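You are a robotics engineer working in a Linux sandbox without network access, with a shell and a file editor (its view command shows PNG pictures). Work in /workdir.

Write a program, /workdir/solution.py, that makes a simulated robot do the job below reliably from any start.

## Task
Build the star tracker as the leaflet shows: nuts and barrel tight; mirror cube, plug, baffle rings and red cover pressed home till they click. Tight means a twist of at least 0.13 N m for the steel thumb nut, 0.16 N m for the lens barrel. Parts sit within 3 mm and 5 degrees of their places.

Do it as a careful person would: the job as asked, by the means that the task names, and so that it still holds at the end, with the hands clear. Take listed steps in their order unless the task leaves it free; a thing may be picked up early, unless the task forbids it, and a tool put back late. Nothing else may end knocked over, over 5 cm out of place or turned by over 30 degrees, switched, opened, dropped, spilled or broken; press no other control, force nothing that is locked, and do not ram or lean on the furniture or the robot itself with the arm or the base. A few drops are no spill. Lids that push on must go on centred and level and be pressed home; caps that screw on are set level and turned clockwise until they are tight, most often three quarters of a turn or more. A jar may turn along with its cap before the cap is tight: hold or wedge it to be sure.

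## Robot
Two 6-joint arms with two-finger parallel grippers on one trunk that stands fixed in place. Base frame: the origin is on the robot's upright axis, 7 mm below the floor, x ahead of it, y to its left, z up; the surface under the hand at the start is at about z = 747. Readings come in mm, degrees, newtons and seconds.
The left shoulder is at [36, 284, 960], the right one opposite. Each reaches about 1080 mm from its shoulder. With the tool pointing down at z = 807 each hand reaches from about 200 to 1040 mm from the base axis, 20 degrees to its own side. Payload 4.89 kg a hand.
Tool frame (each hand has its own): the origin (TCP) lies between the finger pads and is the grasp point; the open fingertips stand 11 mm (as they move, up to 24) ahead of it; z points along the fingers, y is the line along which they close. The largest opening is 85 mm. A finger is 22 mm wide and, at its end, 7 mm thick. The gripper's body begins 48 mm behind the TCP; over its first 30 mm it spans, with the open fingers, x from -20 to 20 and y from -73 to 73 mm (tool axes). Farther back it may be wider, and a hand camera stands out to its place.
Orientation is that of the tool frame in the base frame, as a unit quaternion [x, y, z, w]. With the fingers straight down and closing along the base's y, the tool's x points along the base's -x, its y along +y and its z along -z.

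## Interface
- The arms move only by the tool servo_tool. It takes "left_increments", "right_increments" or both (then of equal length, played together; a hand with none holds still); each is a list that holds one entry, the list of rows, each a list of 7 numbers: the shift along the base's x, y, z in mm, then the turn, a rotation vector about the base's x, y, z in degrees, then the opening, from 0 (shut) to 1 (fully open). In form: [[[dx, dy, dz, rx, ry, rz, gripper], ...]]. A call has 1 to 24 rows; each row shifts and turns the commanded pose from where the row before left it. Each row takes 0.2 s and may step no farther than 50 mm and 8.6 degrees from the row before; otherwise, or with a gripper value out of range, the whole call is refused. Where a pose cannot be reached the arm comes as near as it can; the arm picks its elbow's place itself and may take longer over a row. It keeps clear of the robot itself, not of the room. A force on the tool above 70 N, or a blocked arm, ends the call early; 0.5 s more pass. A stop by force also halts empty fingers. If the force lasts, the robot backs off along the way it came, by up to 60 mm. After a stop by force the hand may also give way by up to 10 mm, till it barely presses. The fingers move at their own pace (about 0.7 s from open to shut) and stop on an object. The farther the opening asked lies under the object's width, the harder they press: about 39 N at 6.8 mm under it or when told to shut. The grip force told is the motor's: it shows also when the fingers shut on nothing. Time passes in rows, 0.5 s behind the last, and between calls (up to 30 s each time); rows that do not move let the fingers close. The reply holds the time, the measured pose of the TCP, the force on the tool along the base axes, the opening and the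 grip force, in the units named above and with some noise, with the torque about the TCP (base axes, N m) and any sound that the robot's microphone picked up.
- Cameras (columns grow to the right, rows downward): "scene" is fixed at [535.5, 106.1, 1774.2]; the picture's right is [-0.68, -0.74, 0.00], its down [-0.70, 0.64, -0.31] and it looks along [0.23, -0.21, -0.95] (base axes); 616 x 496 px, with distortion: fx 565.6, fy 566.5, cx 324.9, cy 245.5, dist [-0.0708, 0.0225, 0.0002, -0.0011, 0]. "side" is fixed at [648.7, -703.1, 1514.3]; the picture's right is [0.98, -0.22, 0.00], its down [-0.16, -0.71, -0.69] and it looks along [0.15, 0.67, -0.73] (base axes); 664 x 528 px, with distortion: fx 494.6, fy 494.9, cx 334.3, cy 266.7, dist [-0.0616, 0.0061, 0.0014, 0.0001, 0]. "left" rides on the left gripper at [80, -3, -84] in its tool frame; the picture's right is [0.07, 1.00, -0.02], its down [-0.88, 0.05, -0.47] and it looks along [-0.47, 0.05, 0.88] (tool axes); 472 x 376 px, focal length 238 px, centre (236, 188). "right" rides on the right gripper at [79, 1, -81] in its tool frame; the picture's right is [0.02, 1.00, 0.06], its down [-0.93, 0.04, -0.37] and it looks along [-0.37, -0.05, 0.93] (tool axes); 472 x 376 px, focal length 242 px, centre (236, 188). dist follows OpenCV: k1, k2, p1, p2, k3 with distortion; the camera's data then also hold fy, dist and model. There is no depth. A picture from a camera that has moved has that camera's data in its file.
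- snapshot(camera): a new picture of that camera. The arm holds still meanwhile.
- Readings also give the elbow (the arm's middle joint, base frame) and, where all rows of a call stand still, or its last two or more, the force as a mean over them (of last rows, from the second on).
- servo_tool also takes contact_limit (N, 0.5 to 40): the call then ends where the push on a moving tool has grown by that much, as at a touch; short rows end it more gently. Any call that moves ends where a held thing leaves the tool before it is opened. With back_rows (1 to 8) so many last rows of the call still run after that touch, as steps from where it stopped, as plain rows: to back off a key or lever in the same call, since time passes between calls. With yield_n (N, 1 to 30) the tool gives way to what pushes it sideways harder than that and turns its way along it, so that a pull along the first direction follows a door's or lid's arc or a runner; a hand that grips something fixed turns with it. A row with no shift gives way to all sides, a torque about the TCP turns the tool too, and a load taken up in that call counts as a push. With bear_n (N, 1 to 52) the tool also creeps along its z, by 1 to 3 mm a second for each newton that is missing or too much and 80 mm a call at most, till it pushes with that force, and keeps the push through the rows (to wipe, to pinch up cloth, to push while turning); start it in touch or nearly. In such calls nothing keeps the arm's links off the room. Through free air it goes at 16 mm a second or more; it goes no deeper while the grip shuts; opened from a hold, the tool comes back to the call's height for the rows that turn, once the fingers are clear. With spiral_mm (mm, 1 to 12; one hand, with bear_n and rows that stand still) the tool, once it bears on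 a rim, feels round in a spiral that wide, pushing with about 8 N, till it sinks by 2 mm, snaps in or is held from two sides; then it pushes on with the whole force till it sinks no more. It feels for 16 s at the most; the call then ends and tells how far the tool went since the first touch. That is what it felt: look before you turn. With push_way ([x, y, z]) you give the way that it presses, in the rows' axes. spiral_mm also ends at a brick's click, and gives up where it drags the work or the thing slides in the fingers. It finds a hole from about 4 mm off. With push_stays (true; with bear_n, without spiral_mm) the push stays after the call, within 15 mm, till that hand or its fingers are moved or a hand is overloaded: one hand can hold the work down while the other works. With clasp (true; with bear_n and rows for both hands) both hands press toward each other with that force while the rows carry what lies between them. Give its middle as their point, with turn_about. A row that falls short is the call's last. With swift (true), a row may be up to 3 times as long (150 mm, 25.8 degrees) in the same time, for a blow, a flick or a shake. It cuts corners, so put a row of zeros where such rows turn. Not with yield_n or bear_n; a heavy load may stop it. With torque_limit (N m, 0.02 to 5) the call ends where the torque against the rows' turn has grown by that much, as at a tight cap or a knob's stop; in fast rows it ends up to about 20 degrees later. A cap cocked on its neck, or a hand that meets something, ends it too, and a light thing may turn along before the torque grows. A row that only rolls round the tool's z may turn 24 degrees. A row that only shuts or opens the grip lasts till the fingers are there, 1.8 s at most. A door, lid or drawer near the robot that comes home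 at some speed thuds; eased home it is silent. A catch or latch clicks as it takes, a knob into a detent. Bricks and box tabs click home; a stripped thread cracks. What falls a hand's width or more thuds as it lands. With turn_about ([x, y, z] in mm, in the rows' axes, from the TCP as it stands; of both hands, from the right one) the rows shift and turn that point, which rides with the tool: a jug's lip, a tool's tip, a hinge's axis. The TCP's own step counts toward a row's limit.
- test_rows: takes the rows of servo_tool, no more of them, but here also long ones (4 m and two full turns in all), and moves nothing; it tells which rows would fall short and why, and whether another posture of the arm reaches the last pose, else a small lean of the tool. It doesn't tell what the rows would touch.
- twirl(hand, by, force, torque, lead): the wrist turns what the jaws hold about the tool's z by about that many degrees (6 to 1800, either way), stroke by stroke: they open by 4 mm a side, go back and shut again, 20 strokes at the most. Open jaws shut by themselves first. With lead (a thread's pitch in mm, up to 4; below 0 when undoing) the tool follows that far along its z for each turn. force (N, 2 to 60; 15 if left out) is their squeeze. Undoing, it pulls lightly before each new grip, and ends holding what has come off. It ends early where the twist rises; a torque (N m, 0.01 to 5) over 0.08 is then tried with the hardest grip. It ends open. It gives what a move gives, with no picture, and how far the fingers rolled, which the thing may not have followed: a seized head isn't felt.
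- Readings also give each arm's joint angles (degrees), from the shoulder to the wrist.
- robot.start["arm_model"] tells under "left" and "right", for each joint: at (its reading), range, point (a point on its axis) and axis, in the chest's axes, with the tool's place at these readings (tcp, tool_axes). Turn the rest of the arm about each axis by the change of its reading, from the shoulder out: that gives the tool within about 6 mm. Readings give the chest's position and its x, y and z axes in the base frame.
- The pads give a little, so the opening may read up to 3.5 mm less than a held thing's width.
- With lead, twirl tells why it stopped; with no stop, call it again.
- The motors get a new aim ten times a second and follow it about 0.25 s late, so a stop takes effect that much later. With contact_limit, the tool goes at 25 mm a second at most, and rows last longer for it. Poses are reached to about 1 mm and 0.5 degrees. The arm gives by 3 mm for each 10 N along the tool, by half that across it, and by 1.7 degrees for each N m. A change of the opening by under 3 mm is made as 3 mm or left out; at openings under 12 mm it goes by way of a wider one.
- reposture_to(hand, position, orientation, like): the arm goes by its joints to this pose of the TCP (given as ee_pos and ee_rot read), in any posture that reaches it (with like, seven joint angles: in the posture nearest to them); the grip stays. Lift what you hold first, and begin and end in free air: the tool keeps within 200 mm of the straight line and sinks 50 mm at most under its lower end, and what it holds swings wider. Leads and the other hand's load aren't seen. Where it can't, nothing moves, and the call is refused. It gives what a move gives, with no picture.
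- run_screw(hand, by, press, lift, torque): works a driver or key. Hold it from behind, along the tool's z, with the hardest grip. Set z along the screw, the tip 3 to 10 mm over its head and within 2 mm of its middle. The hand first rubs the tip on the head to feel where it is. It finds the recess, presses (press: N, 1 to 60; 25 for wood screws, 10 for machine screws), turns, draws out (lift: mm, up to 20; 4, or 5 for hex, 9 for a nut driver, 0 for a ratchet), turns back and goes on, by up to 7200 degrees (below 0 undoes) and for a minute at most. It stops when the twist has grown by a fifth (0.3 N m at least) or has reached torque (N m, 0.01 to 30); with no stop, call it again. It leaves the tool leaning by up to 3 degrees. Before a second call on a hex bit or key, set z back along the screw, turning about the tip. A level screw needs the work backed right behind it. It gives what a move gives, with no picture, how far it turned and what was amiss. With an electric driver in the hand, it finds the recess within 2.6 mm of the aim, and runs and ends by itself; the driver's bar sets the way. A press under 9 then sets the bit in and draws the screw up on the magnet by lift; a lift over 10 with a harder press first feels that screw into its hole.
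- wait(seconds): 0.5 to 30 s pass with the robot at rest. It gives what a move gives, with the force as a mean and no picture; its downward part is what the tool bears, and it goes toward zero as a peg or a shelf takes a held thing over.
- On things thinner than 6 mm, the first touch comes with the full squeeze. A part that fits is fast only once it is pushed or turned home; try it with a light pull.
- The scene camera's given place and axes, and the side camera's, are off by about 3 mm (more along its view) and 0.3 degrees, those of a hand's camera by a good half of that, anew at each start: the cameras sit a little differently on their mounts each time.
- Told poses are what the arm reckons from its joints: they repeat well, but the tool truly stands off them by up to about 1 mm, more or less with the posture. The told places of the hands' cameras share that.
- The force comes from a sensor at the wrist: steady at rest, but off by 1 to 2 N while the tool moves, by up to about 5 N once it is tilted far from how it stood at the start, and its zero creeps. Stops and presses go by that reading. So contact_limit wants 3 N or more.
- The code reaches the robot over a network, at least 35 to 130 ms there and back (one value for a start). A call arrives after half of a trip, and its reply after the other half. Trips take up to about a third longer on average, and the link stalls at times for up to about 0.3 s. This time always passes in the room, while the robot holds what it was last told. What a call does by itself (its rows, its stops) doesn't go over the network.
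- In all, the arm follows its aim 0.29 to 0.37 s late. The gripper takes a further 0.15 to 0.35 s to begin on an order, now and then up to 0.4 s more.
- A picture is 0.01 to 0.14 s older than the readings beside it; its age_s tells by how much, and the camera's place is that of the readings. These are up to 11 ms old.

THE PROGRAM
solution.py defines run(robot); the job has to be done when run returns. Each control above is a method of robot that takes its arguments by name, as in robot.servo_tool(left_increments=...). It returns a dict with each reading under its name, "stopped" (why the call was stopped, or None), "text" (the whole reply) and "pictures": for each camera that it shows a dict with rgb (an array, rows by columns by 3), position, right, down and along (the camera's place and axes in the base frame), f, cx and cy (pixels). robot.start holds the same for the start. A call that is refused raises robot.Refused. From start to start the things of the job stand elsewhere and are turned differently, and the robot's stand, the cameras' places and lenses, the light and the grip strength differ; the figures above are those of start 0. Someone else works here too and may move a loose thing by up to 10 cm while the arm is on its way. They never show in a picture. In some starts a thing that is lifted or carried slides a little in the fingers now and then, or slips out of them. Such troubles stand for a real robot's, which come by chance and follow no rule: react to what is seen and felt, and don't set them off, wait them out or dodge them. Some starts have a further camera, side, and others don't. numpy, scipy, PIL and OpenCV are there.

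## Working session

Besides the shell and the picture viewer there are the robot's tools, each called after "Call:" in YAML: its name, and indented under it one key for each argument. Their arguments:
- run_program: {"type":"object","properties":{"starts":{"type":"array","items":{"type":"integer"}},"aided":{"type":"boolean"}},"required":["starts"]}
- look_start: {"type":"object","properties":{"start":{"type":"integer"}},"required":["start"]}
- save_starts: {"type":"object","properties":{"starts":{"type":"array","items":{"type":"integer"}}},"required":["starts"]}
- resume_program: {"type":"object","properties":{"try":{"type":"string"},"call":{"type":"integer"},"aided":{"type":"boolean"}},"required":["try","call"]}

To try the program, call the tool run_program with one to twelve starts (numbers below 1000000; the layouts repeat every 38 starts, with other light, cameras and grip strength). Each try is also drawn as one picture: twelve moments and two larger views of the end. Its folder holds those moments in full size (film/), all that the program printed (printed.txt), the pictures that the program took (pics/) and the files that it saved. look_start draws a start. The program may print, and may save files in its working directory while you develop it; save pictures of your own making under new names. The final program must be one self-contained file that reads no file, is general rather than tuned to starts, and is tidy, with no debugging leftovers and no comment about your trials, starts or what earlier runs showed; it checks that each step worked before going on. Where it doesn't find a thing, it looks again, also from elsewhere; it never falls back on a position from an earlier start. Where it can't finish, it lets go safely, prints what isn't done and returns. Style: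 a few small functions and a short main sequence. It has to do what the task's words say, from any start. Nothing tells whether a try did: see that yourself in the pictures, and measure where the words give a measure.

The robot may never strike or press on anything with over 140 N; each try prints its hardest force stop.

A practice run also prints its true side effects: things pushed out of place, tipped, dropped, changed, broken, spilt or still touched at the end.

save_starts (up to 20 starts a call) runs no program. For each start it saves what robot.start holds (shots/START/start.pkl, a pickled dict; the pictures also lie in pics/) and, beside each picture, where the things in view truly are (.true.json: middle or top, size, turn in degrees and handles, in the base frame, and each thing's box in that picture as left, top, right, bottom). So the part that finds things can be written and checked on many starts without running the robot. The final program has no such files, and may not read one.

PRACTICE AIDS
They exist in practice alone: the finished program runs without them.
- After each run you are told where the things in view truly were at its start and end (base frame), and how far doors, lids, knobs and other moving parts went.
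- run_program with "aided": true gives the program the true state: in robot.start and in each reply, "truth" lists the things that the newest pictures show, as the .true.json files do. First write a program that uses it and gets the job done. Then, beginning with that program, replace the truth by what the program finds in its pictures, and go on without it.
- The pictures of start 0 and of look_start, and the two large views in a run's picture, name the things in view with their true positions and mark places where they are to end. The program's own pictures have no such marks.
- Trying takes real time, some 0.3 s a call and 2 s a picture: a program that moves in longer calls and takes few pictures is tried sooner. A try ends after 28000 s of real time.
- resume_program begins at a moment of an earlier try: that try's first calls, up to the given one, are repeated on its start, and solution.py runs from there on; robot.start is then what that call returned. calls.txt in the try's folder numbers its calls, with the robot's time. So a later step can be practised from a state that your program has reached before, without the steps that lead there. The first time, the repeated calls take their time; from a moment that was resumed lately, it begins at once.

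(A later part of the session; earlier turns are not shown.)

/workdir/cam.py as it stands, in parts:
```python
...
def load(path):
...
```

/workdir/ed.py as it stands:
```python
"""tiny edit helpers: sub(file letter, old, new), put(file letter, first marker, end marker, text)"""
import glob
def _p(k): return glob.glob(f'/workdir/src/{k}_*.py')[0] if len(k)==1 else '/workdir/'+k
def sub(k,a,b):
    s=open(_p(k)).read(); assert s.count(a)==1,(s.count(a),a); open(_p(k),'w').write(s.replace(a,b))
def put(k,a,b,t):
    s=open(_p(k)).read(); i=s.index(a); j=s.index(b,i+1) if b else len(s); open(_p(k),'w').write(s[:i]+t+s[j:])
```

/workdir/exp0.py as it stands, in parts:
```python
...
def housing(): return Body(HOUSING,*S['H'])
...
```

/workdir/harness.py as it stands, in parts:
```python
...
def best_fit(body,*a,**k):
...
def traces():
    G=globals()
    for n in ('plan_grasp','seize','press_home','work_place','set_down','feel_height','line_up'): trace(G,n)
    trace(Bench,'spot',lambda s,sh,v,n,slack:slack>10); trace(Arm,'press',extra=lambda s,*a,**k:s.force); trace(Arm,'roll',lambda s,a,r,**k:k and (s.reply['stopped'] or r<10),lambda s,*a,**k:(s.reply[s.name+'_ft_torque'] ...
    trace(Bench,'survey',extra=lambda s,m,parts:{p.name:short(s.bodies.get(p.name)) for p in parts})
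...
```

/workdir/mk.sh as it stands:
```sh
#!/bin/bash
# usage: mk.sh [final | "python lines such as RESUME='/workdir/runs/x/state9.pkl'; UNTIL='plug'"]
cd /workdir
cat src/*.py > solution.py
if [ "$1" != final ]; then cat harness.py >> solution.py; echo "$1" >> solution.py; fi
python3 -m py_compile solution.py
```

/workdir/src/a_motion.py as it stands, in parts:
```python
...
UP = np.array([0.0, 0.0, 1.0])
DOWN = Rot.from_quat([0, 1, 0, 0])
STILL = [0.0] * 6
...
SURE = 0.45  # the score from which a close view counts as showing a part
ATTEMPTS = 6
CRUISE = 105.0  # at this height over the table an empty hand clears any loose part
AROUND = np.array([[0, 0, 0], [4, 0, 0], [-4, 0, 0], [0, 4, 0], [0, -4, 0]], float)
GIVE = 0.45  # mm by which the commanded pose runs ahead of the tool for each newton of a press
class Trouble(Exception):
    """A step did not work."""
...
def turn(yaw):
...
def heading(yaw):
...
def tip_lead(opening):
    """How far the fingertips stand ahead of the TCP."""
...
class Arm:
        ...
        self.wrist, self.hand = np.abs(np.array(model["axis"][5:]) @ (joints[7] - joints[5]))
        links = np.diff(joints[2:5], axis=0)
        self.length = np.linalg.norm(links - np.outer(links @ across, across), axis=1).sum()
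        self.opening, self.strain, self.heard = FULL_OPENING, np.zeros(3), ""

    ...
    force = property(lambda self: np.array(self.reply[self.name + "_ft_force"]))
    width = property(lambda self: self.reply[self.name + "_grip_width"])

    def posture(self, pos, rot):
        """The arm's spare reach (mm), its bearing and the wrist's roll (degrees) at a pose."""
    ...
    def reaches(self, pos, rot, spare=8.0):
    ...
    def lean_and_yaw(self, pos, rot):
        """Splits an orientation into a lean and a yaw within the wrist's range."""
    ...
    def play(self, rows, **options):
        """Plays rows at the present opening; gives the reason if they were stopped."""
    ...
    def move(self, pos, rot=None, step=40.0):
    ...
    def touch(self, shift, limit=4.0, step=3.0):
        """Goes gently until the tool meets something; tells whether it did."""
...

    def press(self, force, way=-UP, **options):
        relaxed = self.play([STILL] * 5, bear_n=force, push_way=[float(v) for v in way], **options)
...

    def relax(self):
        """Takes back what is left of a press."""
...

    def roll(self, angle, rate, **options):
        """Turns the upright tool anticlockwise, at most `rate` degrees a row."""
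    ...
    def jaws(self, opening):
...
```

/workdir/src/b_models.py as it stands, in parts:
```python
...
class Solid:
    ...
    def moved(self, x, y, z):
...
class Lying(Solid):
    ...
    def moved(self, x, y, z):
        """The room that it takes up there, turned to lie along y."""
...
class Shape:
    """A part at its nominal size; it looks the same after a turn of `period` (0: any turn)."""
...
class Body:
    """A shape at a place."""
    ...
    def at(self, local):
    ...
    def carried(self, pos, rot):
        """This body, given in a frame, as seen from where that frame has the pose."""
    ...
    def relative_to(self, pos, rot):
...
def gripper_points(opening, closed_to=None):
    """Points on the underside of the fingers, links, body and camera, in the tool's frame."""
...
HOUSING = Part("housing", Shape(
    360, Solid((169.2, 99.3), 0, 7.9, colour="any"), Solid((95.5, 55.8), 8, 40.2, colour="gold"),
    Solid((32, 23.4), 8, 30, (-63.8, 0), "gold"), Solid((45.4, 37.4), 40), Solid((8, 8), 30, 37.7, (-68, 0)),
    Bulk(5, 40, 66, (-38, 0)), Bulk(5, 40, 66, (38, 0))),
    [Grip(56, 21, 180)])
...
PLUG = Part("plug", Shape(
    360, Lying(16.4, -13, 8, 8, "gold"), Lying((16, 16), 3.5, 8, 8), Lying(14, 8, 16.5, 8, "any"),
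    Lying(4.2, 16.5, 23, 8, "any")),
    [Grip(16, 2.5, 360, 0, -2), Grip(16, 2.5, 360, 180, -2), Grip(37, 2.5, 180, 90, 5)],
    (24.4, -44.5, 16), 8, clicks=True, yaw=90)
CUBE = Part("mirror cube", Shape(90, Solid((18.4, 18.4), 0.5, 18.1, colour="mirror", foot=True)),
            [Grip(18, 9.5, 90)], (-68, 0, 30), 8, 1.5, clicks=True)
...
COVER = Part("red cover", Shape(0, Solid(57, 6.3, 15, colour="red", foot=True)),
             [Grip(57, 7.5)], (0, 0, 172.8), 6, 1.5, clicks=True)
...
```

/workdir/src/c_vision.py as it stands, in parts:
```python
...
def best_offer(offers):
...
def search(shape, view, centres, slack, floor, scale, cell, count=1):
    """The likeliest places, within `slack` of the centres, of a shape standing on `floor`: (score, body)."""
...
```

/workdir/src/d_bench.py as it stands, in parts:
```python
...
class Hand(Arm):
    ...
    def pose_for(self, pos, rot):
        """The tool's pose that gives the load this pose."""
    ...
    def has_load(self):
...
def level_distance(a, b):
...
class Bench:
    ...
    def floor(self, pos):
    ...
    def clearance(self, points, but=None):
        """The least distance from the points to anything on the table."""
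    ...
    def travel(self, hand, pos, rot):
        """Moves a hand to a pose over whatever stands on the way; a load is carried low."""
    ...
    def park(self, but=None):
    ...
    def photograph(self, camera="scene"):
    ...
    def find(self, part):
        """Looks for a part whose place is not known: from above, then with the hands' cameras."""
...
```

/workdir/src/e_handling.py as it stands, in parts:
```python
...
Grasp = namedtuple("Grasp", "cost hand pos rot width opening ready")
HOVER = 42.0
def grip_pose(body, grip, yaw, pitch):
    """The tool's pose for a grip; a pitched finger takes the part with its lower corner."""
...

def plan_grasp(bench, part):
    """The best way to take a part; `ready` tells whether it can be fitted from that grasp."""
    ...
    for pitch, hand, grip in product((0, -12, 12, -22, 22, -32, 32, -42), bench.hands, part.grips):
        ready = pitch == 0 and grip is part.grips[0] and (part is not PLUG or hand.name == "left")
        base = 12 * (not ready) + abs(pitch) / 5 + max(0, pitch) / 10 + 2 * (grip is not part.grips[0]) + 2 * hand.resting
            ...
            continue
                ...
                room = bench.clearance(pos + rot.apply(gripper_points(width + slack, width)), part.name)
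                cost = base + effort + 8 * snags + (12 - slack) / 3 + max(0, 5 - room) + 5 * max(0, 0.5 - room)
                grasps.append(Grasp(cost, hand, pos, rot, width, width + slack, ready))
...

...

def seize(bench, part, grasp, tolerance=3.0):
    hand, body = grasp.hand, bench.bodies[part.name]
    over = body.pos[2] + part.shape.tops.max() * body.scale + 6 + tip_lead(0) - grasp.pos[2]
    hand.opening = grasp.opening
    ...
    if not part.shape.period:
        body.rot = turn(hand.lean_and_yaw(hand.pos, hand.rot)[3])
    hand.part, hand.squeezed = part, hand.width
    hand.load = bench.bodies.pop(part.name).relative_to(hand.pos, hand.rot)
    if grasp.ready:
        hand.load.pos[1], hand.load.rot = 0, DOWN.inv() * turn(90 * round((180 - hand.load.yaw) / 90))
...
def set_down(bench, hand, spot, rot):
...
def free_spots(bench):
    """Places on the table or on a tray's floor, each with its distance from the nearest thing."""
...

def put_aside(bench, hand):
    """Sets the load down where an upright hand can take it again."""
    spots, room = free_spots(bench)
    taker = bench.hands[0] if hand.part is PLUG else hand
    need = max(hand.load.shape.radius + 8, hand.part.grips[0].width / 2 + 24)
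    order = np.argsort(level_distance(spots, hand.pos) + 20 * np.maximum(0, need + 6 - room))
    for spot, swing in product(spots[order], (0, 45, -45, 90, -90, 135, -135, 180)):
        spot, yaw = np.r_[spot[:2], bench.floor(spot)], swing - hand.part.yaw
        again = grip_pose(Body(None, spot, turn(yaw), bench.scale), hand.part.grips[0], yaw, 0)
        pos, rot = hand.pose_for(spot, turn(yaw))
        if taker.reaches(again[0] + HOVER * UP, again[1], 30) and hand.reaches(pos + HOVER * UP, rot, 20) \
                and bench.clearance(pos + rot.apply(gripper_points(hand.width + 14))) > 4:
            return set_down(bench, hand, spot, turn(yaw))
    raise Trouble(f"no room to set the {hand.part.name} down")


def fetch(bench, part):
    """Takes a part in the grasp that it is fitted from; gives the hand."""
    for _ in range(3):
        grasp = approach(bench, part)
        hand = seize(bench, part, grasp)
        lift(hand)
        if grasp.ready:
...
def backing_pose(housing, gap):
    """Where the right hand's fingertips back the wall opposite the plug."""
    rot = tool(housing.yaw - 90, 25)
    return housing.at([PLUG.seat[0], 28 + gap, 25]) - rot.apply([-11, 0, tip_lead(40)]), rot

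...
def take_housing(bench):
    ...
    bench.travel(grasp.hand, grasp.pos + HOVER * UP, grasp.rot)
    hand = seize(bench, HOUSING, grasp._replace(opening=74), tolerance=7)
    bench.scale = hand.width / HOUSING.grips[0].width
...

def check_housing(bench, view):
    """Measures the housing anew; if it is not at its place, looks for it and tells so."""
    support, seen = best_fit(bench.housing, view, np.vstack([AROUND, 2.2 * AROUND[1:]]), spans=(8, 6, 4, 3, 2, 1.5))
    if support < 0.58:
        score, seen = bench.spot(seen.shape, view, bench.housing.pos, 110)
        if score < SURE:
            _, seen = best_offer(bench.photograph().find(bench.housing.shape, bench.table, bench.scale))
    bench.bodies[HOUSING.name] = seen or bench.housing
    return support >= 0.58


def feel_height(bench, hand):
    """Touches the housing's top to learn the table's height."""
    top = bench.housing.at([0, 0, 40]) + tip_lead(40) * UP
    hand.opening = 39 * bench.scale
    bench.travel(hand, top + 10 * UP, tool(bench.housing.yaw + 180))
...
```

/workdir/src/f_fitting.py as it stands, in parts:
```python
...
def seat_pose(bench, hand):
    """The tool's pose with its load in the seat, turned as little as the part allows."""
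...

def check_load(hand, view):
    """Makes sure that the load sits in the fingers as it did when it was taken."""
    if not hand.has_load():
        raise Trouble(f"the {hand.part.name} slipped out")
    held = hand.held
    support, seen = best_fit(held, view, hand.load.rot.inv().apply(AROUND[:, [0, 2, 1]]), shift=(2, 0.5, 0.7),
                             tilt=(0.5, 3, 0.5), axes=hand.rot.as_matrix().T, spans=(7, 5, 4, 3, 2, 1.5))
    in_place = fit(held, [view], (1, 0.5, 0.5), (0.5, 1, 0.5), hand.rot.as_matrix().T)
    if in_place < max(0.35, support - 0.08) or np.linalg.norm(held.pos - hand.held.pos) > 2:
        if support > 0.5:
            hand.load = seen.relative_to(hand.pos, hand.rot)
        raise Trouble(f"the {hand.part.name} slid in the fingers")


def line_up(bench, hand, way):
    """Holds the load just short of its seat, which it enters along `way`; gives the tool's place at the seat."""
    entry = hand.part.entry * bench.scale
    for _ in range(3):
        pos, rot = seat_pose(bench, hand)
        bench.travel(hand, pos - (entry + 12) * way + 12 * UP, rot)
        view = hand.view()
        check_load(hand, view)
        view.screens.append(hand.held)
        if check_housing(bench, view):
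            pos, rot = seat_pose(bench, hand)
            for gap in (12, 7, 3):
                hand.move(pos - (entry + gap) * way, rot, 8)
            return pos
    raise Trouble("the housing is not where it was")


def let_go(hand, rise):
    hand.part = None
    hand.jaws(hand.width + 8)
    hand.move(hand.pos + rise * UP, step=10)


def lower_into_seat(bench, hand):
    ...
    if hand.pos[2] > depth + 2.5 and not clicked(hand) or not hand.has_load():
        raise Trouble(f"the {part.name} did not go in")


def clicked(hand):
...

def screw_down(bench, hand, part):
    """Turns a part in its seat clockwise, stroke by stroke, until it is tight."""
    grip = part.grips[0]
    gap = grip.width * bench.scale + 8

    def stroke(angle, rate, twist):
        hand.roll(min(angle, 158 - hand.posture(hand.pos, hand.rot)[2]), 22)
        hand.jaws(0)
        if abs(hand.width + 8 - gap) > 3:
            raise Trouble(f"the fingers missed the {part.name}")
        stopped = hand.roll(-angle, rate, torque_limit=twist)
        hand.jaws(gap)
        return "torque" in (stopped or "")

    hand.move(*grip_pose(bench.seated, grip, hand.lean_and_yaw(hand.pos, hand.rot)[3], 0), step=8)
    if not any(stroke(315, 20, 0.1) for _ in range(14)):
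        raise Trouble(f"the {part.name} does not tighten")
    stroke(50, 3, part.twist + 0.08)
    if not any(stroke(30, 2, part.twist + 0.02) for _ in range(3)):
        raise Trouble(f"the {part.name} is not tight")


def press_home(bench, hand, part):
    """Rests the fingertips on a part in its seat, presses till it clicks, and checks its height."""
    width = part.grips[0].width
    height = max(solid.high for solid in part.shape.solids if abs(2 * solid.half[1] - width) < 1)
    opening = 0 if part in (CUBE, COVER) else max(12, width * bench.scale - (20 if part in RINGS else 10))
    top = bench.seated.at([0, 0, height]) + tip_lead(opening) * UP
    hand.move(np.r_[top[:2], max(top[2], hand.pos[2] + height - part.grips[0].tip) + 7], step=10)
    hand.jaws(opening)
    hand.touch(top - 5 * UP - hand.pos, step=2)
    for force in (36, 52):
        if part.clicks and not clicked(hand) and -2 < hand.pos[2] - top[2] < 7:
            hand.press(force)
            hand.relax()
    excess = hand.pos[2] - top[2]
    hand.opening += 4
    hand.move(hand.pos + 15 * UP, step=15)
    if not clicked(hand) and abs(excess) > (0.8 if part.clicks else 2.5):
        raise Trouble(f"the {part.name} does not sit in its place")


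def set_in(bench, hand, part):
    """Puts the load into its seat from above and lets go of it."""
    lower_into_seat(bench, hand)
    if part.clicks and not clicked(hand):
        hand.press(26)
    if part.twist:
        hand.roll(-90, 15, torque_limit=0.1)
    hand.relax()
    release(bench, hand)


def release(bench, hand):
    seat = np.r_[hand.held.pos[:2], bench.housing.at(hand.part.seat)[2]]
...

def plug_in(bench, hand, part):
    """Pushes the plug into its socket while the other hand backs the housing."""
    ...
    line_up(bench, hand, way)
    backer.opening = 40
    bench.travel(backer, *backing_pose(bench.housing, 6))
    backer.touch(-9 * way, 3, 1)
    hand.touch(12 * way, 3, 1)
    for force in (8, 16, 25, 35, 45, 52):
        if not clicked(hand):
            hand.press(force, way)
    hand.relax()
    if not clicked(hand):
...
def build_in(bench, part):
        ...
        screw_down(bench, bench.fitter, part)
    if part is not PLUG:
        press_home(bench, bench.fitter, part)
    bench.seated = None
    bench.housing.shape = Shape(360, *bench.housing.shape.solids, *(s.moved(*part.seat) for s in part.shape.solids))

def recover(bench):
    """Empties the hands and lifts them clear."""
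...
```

View /workdir/v/b.png

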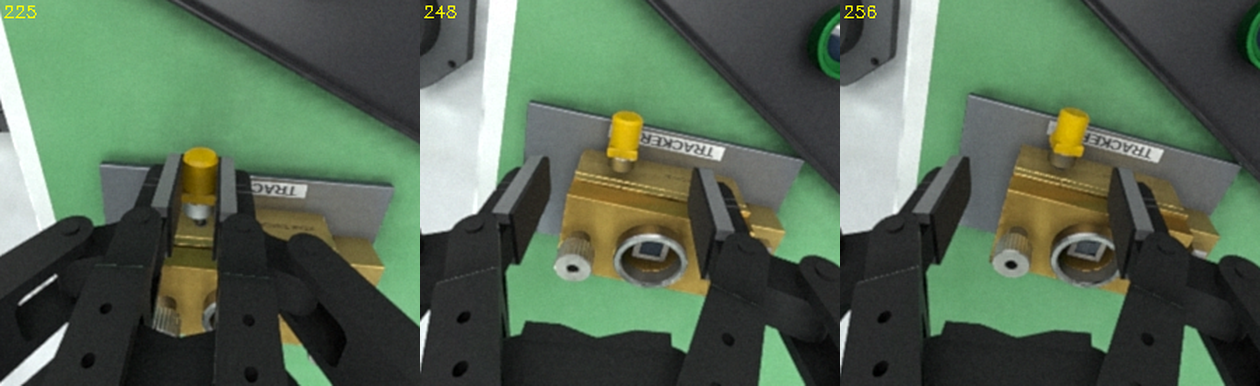

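```bash
cd /workdir && python3 - <<'E'
from ed import *
put('a','    def press(','    def relax','''    def press(self, force, way=-UP, shift=np.zeros(3), **options):
        """Pushes with a force along `way`, and keeps pushing until the next move."""
        self.strain = np.zeros(3)
        relaxed = self.play([[*shift, 0, 0, 0]] + [STILL] * 5, bear_n=force, push_way=[float(v) for v in way], **options)
        self.strain = (0 if relaxed or options else GIVE * force) * way

''')
sub('a','ATTEMPTS = 6','ATTEMPTS = 8')
sub('e','''def plan_grasp(bench, part):''','''def fitters(bench, part):
    """The hands that can fit a part."""
    if part is HOUSING:
        return bench.hands
    over = bench.housing.at(part.seat) + (part.entry + part.grips[0].tip + 50) * UP
    return bench.hands[:1] if part is PLUG else [hand for hand in bench.hands if hand.reaches(over, DOWN, 4)]


def plan_grasp(bench, part):''')
sub('e','''(part is not PLUG or hand.name == "left")''','hand in fitters(bench, part)')
sub('e','8 * snags + (12 - slack) / 3 + max(0, 5 - room) + 5 * max(0, 0.5 - room)','15 * snags + (12 - slack) / 3 + max(0, 5 - room) + 8 * max(0, 1.5 - room)')
put('e','def put_aside','def fetch','''def put_aside(bench, hand):
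    """Sets the load down where an upright hand can take it to its seat."""
    part, takers = hand.part, fitters(bench, hand.part) or [hand]
    spots, room = free_spots(bench)
    need = max(hand.load.shape.radius + 8, part.grips[0].width / 2 + 24)
    order = np.argsort(level_distance(spots, hand.pos) + 20 * np.maximum(0, need + 6 - room))
    for spot, swing in product(spots[order], (0, 45, -45, 90, -90, 135, -135, 180)):
        spot, yaw = np.r_[spot[:2], bench.floor(spot)], swing - part.yaw
        again = grip_pose(Body(None, spot, turn(yaw), bench.scale), part.grips[0], yaw * (part is PLUG), 0)
        pos, rot = hand.pose_for(spot, turn(yaw))
        if any(taker.reaches(again[0] + HOVER * UP, again[1], 30) for taker in takers) \\
                and hand.reaches(pos + HOVER * UP, rot, 20) \\
                and bench.clearance(pos + rot.apply(gripper_points(hand.width + 14))) > 4:
            return set_down(bench, hand, spot, turn(yaw))
    raise Trouble(f"no room to set the {part.name} down")


''')
sub('e','rot.apply([-11, 0, tip_lead(40)]), rot','rot.apply([-11, 0, tip_lead(24)]), rot')
put('f','def check_load','def line_up','''def check_load(hand, view):
    """Looks how the load sits in the fingers, and allows for it if it has slid."""
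    if not hand.has_load():
        raise Trouble(f"the {hand.part.name} slipped out")
    held, into_load = hand.held, hand.load.rot.inv()
    options = dict(shift=(2, 0.5, 0.7), tilt=(0.5, 3, 0.5), axes=hand.rot.as_matrix().T, spans=(7, 5, 4, 3, 2, 1.5))
    support, seen = best_fit(held, view, AROUND[:1], **options)
    slid_support, slid = best_fit(held, view, into_load.apply(list(product((-4, 0, 4), [0], (0, 3, 6)))), **options)
    if slid_support > support + 0.12:
        support, seen = slid_support, slid
    if support < 0.4 or np.degrees((seen.rot * held.rot.inv()).magnitude()) > 6:
        raise Trouble(f"the {hand.part.name} sits askew in the fingers")
    if np.linalg.norm(seen.pos - held.pos) > 2:
        hand.load.pos += hand.rot.inv().apply(seen.pos - held.pos)


''')
put('f','def press_home','def release','''def press_home(bench, hand, part):
    """Rests the fingertips on a part in its seat and presses if it has not clicked; gives how much too high it stands."""
    width = part.grips[0].width
    height = max(solid.high for solid in part.shape.solids if abs(2 * solid.half[1] - width) < 1)
    opening = 0 if part in (CUBE, COVER) else max(12, width * bench.scale - 13)
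    top = bench.seated.at([0, 0, height]) + tip_lead(opening) * UP
    hand.move(np.r_[top[:2], max(top[2], hand.pos[2] + height - part.grips[0].tip) + 7], step=10)
    hand.jaws(opening)
    hand.touch(top - 5 * UP - hand.pos, step=2)
    excess = hand.pos[2] - top[2]
    for force in (36, 52):
        if part.clicks and not clicked(hand) and 0.7 < excess < 7:
            hand.press(force)
    hand.opening += 4
    hand.move(hand.pos + 15 * UP, step=15)
    return excess


def set_in(bench, hand, part):
    """Puts the load into its seat from above and lets go of it."""
    depth = lower_into_seat(bench, hand)
    for force in (18, 27, 36, 45, 52):
        if part.clicks and not clicked(hand) and hand.pos[2] > depth - 7:
            hand.press(force)
    if part.twist:
        hand.roll(-90, 15, torque_limit=0.1)
    hand.relax()
    release(bench, hand)


''')
sub('f','''        raise Trouble(f"the {part.name} did not go in")
''','''        raise Trouble(f"the {part.name} did not go in")
    return depth
''')
sub('f','backer.opening = 40','backer.opening = 24')
sub('f','''    for force in (8, 16, 25, 35, 45, 52):
        if not clicked(hand):
            hand.press(force, way)
''','''    for force in (8, 16, 25, 33, 40, 46, 52, 52, 52):
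        if not clicked(hand):
            aside = hand.force - unloaded
            hand.press(force, way, 0.25 * (aside - (aside @ way) * way))
''')
sub('f','''    hand.touch(12 * way, 3, 1)
''','''    unloaded = hand.force
    hand.touch(12 * way, 3, 1)
''')
sub('f','''    if part is not PLUG:
        press_home(bench, bench.fitter, part)
''','''    excess = 0 if part is PLUG else press_home(bench, bench.fitter, part)
    if not -2.5 < excess < (0.7 if part.clicks else 2.5) and not clicked(bench.fitter):
        raise Trouble(f"the {part.name} does not sit in its place")
''')
sub('harness.py',"extra=lambda s,*a,**k:s.force)","extra=lambda s,*a,**k:f'{s.force} {s.reply[s.name+\"_ft_torque\"]}')")
E
./mk.sh "RESUME='/workdir/runs/014_start24/state216.pkl'; UNTIL='mirror cube'; ATTEMPTS=1"
```

```text
(no output)
```

Call:
resume_program:
  try: "014_start24"
  call: 216

```text
start 24: the program ran to its end; ended at 552 s after 23 calls; force stops 0; side effects: none; picture: runs/015_start24/film.png
truly, at the start (base frame, mm): tracker housing middle [873.0, -204.0, 777.0], turned 147.0 degrees; detector board middle [867.0, -23.0, 757.0], turned -11.0 degrees; lens mount middle [953.0, 124.0, 759.0], turned -130.0 degrees; purple lens cell middle [840.0, 68.0, 758.0], turned -157.0 degrees; green lens cell middle [786.0, 64.0, 758.0], turned 96.0 degrees; blue lens cell middle [923.0, 204.0, 758.0], turned -13.0 degrees; red lens cell middle [867.0, 134.0, 758.0], turned 2.0 degrees; steel thumb nut middle [728.0, 118.0, 759.0], turned 59.0 degrees; steel thumb nut middle [769.0, 130.0, 759.0], turned -43.0 degrees; lens barrel middle [694.0, -348.0, 779.0], turned 116.0 degrees; smallest baffle ring middle [840.0, -530.0, 760.0], turned -19.0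 degrees; small baffle ring middle [831.0, -331.0, 760.0], turned -3.0 degrees; large baffle ring middle [703.0, -536.0, 760.0], turned -90.0 degrees; largest baffle ring middle [697.0, -447.0, 760.0], turned 19.0 degrees; baffle cover middle [826.0, -457.0, 758.0], turned 58.0 degrees; mirror cube middle [794.0, 166.0, 759.0], turned 72.0 degrees
truly, at the end (base frame, mm): tracker housing middle [721.0, -83.0, 777.0], turned 164.0 degrees; detector board middle [721.0, -83.0, 785.0], turned -16.0 degrees; lens mount middle [720.0, -83.0, 793.0], turned 164.0 degrees; purple lens cell middle [840.0, 68.0, 758.0], turned -157.0 degrees; green lens cell middle [786.0, 64.0, 758.0], turned 96.0 degrees; blue lens cell middle [923.0, 204.0, 758.0], turned -13.0 degrees; red lens cell middle [867.0, 134.0, 758.0], turned 2.0 degrees; steel thumb nut middle [755.0, -93.0, 803.0], turned -26.0 degrees; steel thumb nut middle [687.0, -73.0, 803.0], turned -129.0 degrees; lens barrel middle [694.0, -348.0, 779.0], turned 116.0 degrees; smallest baffle ring middle [840.0, -530.0, 760.0], turned -19.0 degrees; small baffle ring middle [831.0, -331.0, 760.0], turned -3.0 degrees; large baffle ring middle [703.0, -536.0, 760.0], turned -90.0 degrees; largest baffle ring middle [697.0, -447.0, 760.0], turned 19.0 degrees; baffle cover middle [826.0, -457.0, 758.0], turned 58.0 degrees; mirror cube middle [794.0, 166.0, 759.0], turned 72.0 degrees
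```

```bash
cd /workdir && grep "press\|HEARD\|check_\|Try" runs/015*/out.txt | sed 's/  */ /g' | cut -c1-150
```

```text
[225 522s] best check_load [715.3 -18.1 774. ]/-105.5 d [-0.1 1. -0.1] [ 1. -0.3 0. ] sup 0.70
[225 522s] best check_load [714.9 -19.5 771.3]/-105.5 d [-0.5 -0.4 -2.7] [ 1.7 -0.5 0. ] sup 0.73
[225 522s] best check_housing [721.1 -82.3 747. ]/164.2 d [0.4 1.3 0. ] [ 0. 0. -0.1] sup 0.92
[232 538s] press l[712.7 -29.8 788.5]w14.8 8 [-0.3 -1. 0. ] [ 0. -0. 0.] -> [1.2 7.3 1.1] [0.07, -0.03, 0.0]
[233 540s] press l[711.5 -33.7 789.3]w14.8 16 [-0.3 -1. 0. ] [-0.2 0. 0.3] -> [ 4. 13.3 2.1] [0.16, -0.02, 0.02]
[234 542s] HEARD snap
[234 542s] press l[710.1 -41.2 789.3]w14.8 25 [-0.3 -1. 0. ] [ 0.1 -0. 0.6] -> [ 4.7 15. -0.6] [0.22, -0.04, 0.01]
```

```bash
cd /workdir && python3 - <<'E'
from ed import *
put('e','def check_housing','def feel_height','''def check_housing(bench, view):
    """Measures the housing anew; tells whether the view shows it clearly."""
    def measured(guess):
        return best_fit(guess, view, np.vstack([AROUND, 2.2 * AROUND[1:]]), spans=(8, 6, 4, 3, 2, 1.5))

    support, seen = measured(bench.housing)
    if support < 0.65:
        guesses = search(seen.shape, view, [bench.housing.pos], 110, bench.table, bench.scale, 1.6, 3)
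        support, seen = best_offer([(support, seen)] + [measured(guess) for _, guess in guesses])
    if support > 0.55:
        bench.bodies[HOUSING.name] = seen
    return support > 0.55


''')
put('f','def line_up','def let_go','''def line_up(bench, hand, way):
    """Holds the load just short of its seat, which it enters along `way`; gives the tool's place at the seat."""
    entry = hand.part.entry * bench.scale
    for _ in range(3):
        aim, rot = seat_pose(bench, hand)
        bench.travel(hand, aim - (entry + 12) * way + 12 * UP, rot)
        view = hand.view()
        check_load(hand, view)
        view.screens.append(hand.held)
        if not check_housing(bench, view):
            _, seen = best_offer(bench.photograph().find(bench.housing.shape, bench.table, bench.scale))
            bench.bodies[HOUSING.name] = seen or bench.housing
            continue
        pos, rot = seat_pose(bench, hand)
        if level_distance(pos, aim) < 15:
            for gap in (12, 7, 3):
                hand.move(pos - (entry + gap) * way, rot, 8)
            return pos
    raise Trouble("the housing is not where it was")


''')
put('f','def screw_down','def press_home','''def screw_down(bench, hand, part):
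    """Turns a part in its seat clockwise, stroke by stroke; tells whether it ends tight."""
    grip = part.grips[0]
    gap = grip.width * bench.scale + 8

    def stroke(angle, rate, twist):
        hand.roll(min(angle, 158 - hand.posture(hand.pos, hand.rot)[2]), 22)
        hand.jaws(0)
        stopped = hand.roll(-angle, rate, torque_limit=twist)
        hand.jaws(gap)
        return "torque" in (stopped or "")

    hand.jaws(gap)
    hand.move(*grip_pose(bench.seated, grip, hand.yaw, 0), step=8)
    if not any(stroke(315, 20, 0.1) for _ in range(14)):
        return False
    stroke(50, 3, part.twist + 0.08)
    return any(stroke(30, 2, part.twist + 0.02) for _ in range(3))


''')
put('f','def plug_in','def recover','''def push_plug(bench, hand, way):
    """Pushes the plug, straight and ever harder, while the other hand backs the housing."""
    backer, unloaded = bench.hands[1], hand.force
    backer.opening = 24
    bench.travel(backer, *backing_pose(bench.housing, 6))
    backer.touch(-9 * way, 3, 1)
    hand.touch(12 * way, 3, 1)
    for force in (8, 16, 25, 33, 40, 46, 52, 52):
        if not clicked(hand):
            aside = hand.force - unloaded
            hand.press(force, way, 0.25 * (aside - (aside @ way) * way))
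    hand.relax()
    backer.move(backer.pos + 10 * way)
    bench.park(but=hand)


def plug_in(bench, hand, part):
    """Pushes the plug home; one that sticks half way is gripped afresh and pushed again."""
    way = heading(bench.housing.yaw + part.yaw)
    line_up(bench, hand, way)
    for _ in range(3):
        push_plug(bench, hand, way)
        if clicked(hand):
            break
        hand.move(hand.pos - 20 * way, step=5)
        check_housing(bench, hand.view())
        (pos, rot), way = seat_pose(bench, hand), heading(bench.housing.yaw + part.yaw)
        if level_distance(pos, hand.pos) > 11:
            raise Trouble("the plug missed its socket")
        hand.jaws(hand.width + 8)
        hand.move(pos - 4 * way, rot, 4)
        hand.jaws(0)
    release(bench, hand)
    hand.move(hand.pos + 50 * UP, step=10)


def take_back(bench, hand, part, excess):
    """Takes a part that sits too high out of its seat again."""
    body, bench.seated = bench.seated.carried(excess * UP, turn(0)), None
    width = part.grips[0].width * bench.scale
    hand.roll(-150 - hand.posture(hand.pos, hand.rot)[2], 22)
    grasp = Grasp(0, hand, *grip_pose(body, part.grips[0], body.yaw + 90 * np.ceil((hand.yaw - body.yaw) / 90), 0),
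                  width, width + 12, True)
    seize(bench, part, body, grasp)
    if part.twist:
        hand.roll(150 - hand.posture(hand.pos, hand.rot)[2], 15)
    if hand.touch(8 * UP):
        release(bench, hand)


def make_fast(bench, hand, part):
    """Screws or presses a part in its seat home; tells whether it is there and holds."""
    tight = not part.twist or screw_down(bench, hand, part)
    excess = press_home(bench, hand, part)
    if part.clicks and clicked(hand):
        return True
    if excess > 2.5:
        take_back(bench, hand, part, excess)
    elif excess < -2.5:
        bench.seated = None
    return tight and -2.5 < excess < (0.7 if part.clicks else 2.5)


def build_in(bench, part):
    if bench.seated is None:
        hand = fetch(bench, part)
        hand.heard = ""
        (plug_in if part is PLUG else set_in)(bench, hand, part)
    if not (clicked(bench.fitter) if part is PLUG else make_fast(bench, bench.fitter, part)):
        raise Trouble(f"the {part.name} is not home")
    bench.seated = None
    bench.housing.shape = Shape(360, *bench.housing.shape.solids, *(s.moved(*part.seat) for s in part.shape.solids))


''')
sub('a','''    width = property''','''    yaw = property(lambda self: self.lean_and_yaw(self.pos, self.rot)[3])
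    width = property''')
sub('e','''def seize(bench, part, grasp, tolerance=3.0):
    hand, body = grasp.hand, bench.bodies[part.name]
''','''def seize(bench, part, body, grasp, tolerance=3.0):
    """Lowers the fingers round a part and grips it."""
    hand = grasp.hand
''')
sub('e','turn(hand.lean_and_yaw(hand.pos, hand.rot)[3])','turn(hand.yaw)')
sub('e','''    hand.part, hand.squeezed = part, hand.width
    hand.load = bench.bodies.pop(part.name).relative_to(hand.pos, hand.rot)
''','''    bench.bodies.pop(part.name, None)
    hand.part, hand.load, hand.squeezed = part, body.relative_to(hand.pos, hand.rot), hand.width
''')
sub('e','seize(bench, part, grasp)\n','seize(bench, part, bench.bodies[part.name], grasp)\n')
sub('e','seize(bench, HOUSING, grasp._replace','seize(bench, HOUSING, body, grasp._replace')
E
./mk.sh ""
```

```text
(no output)
```

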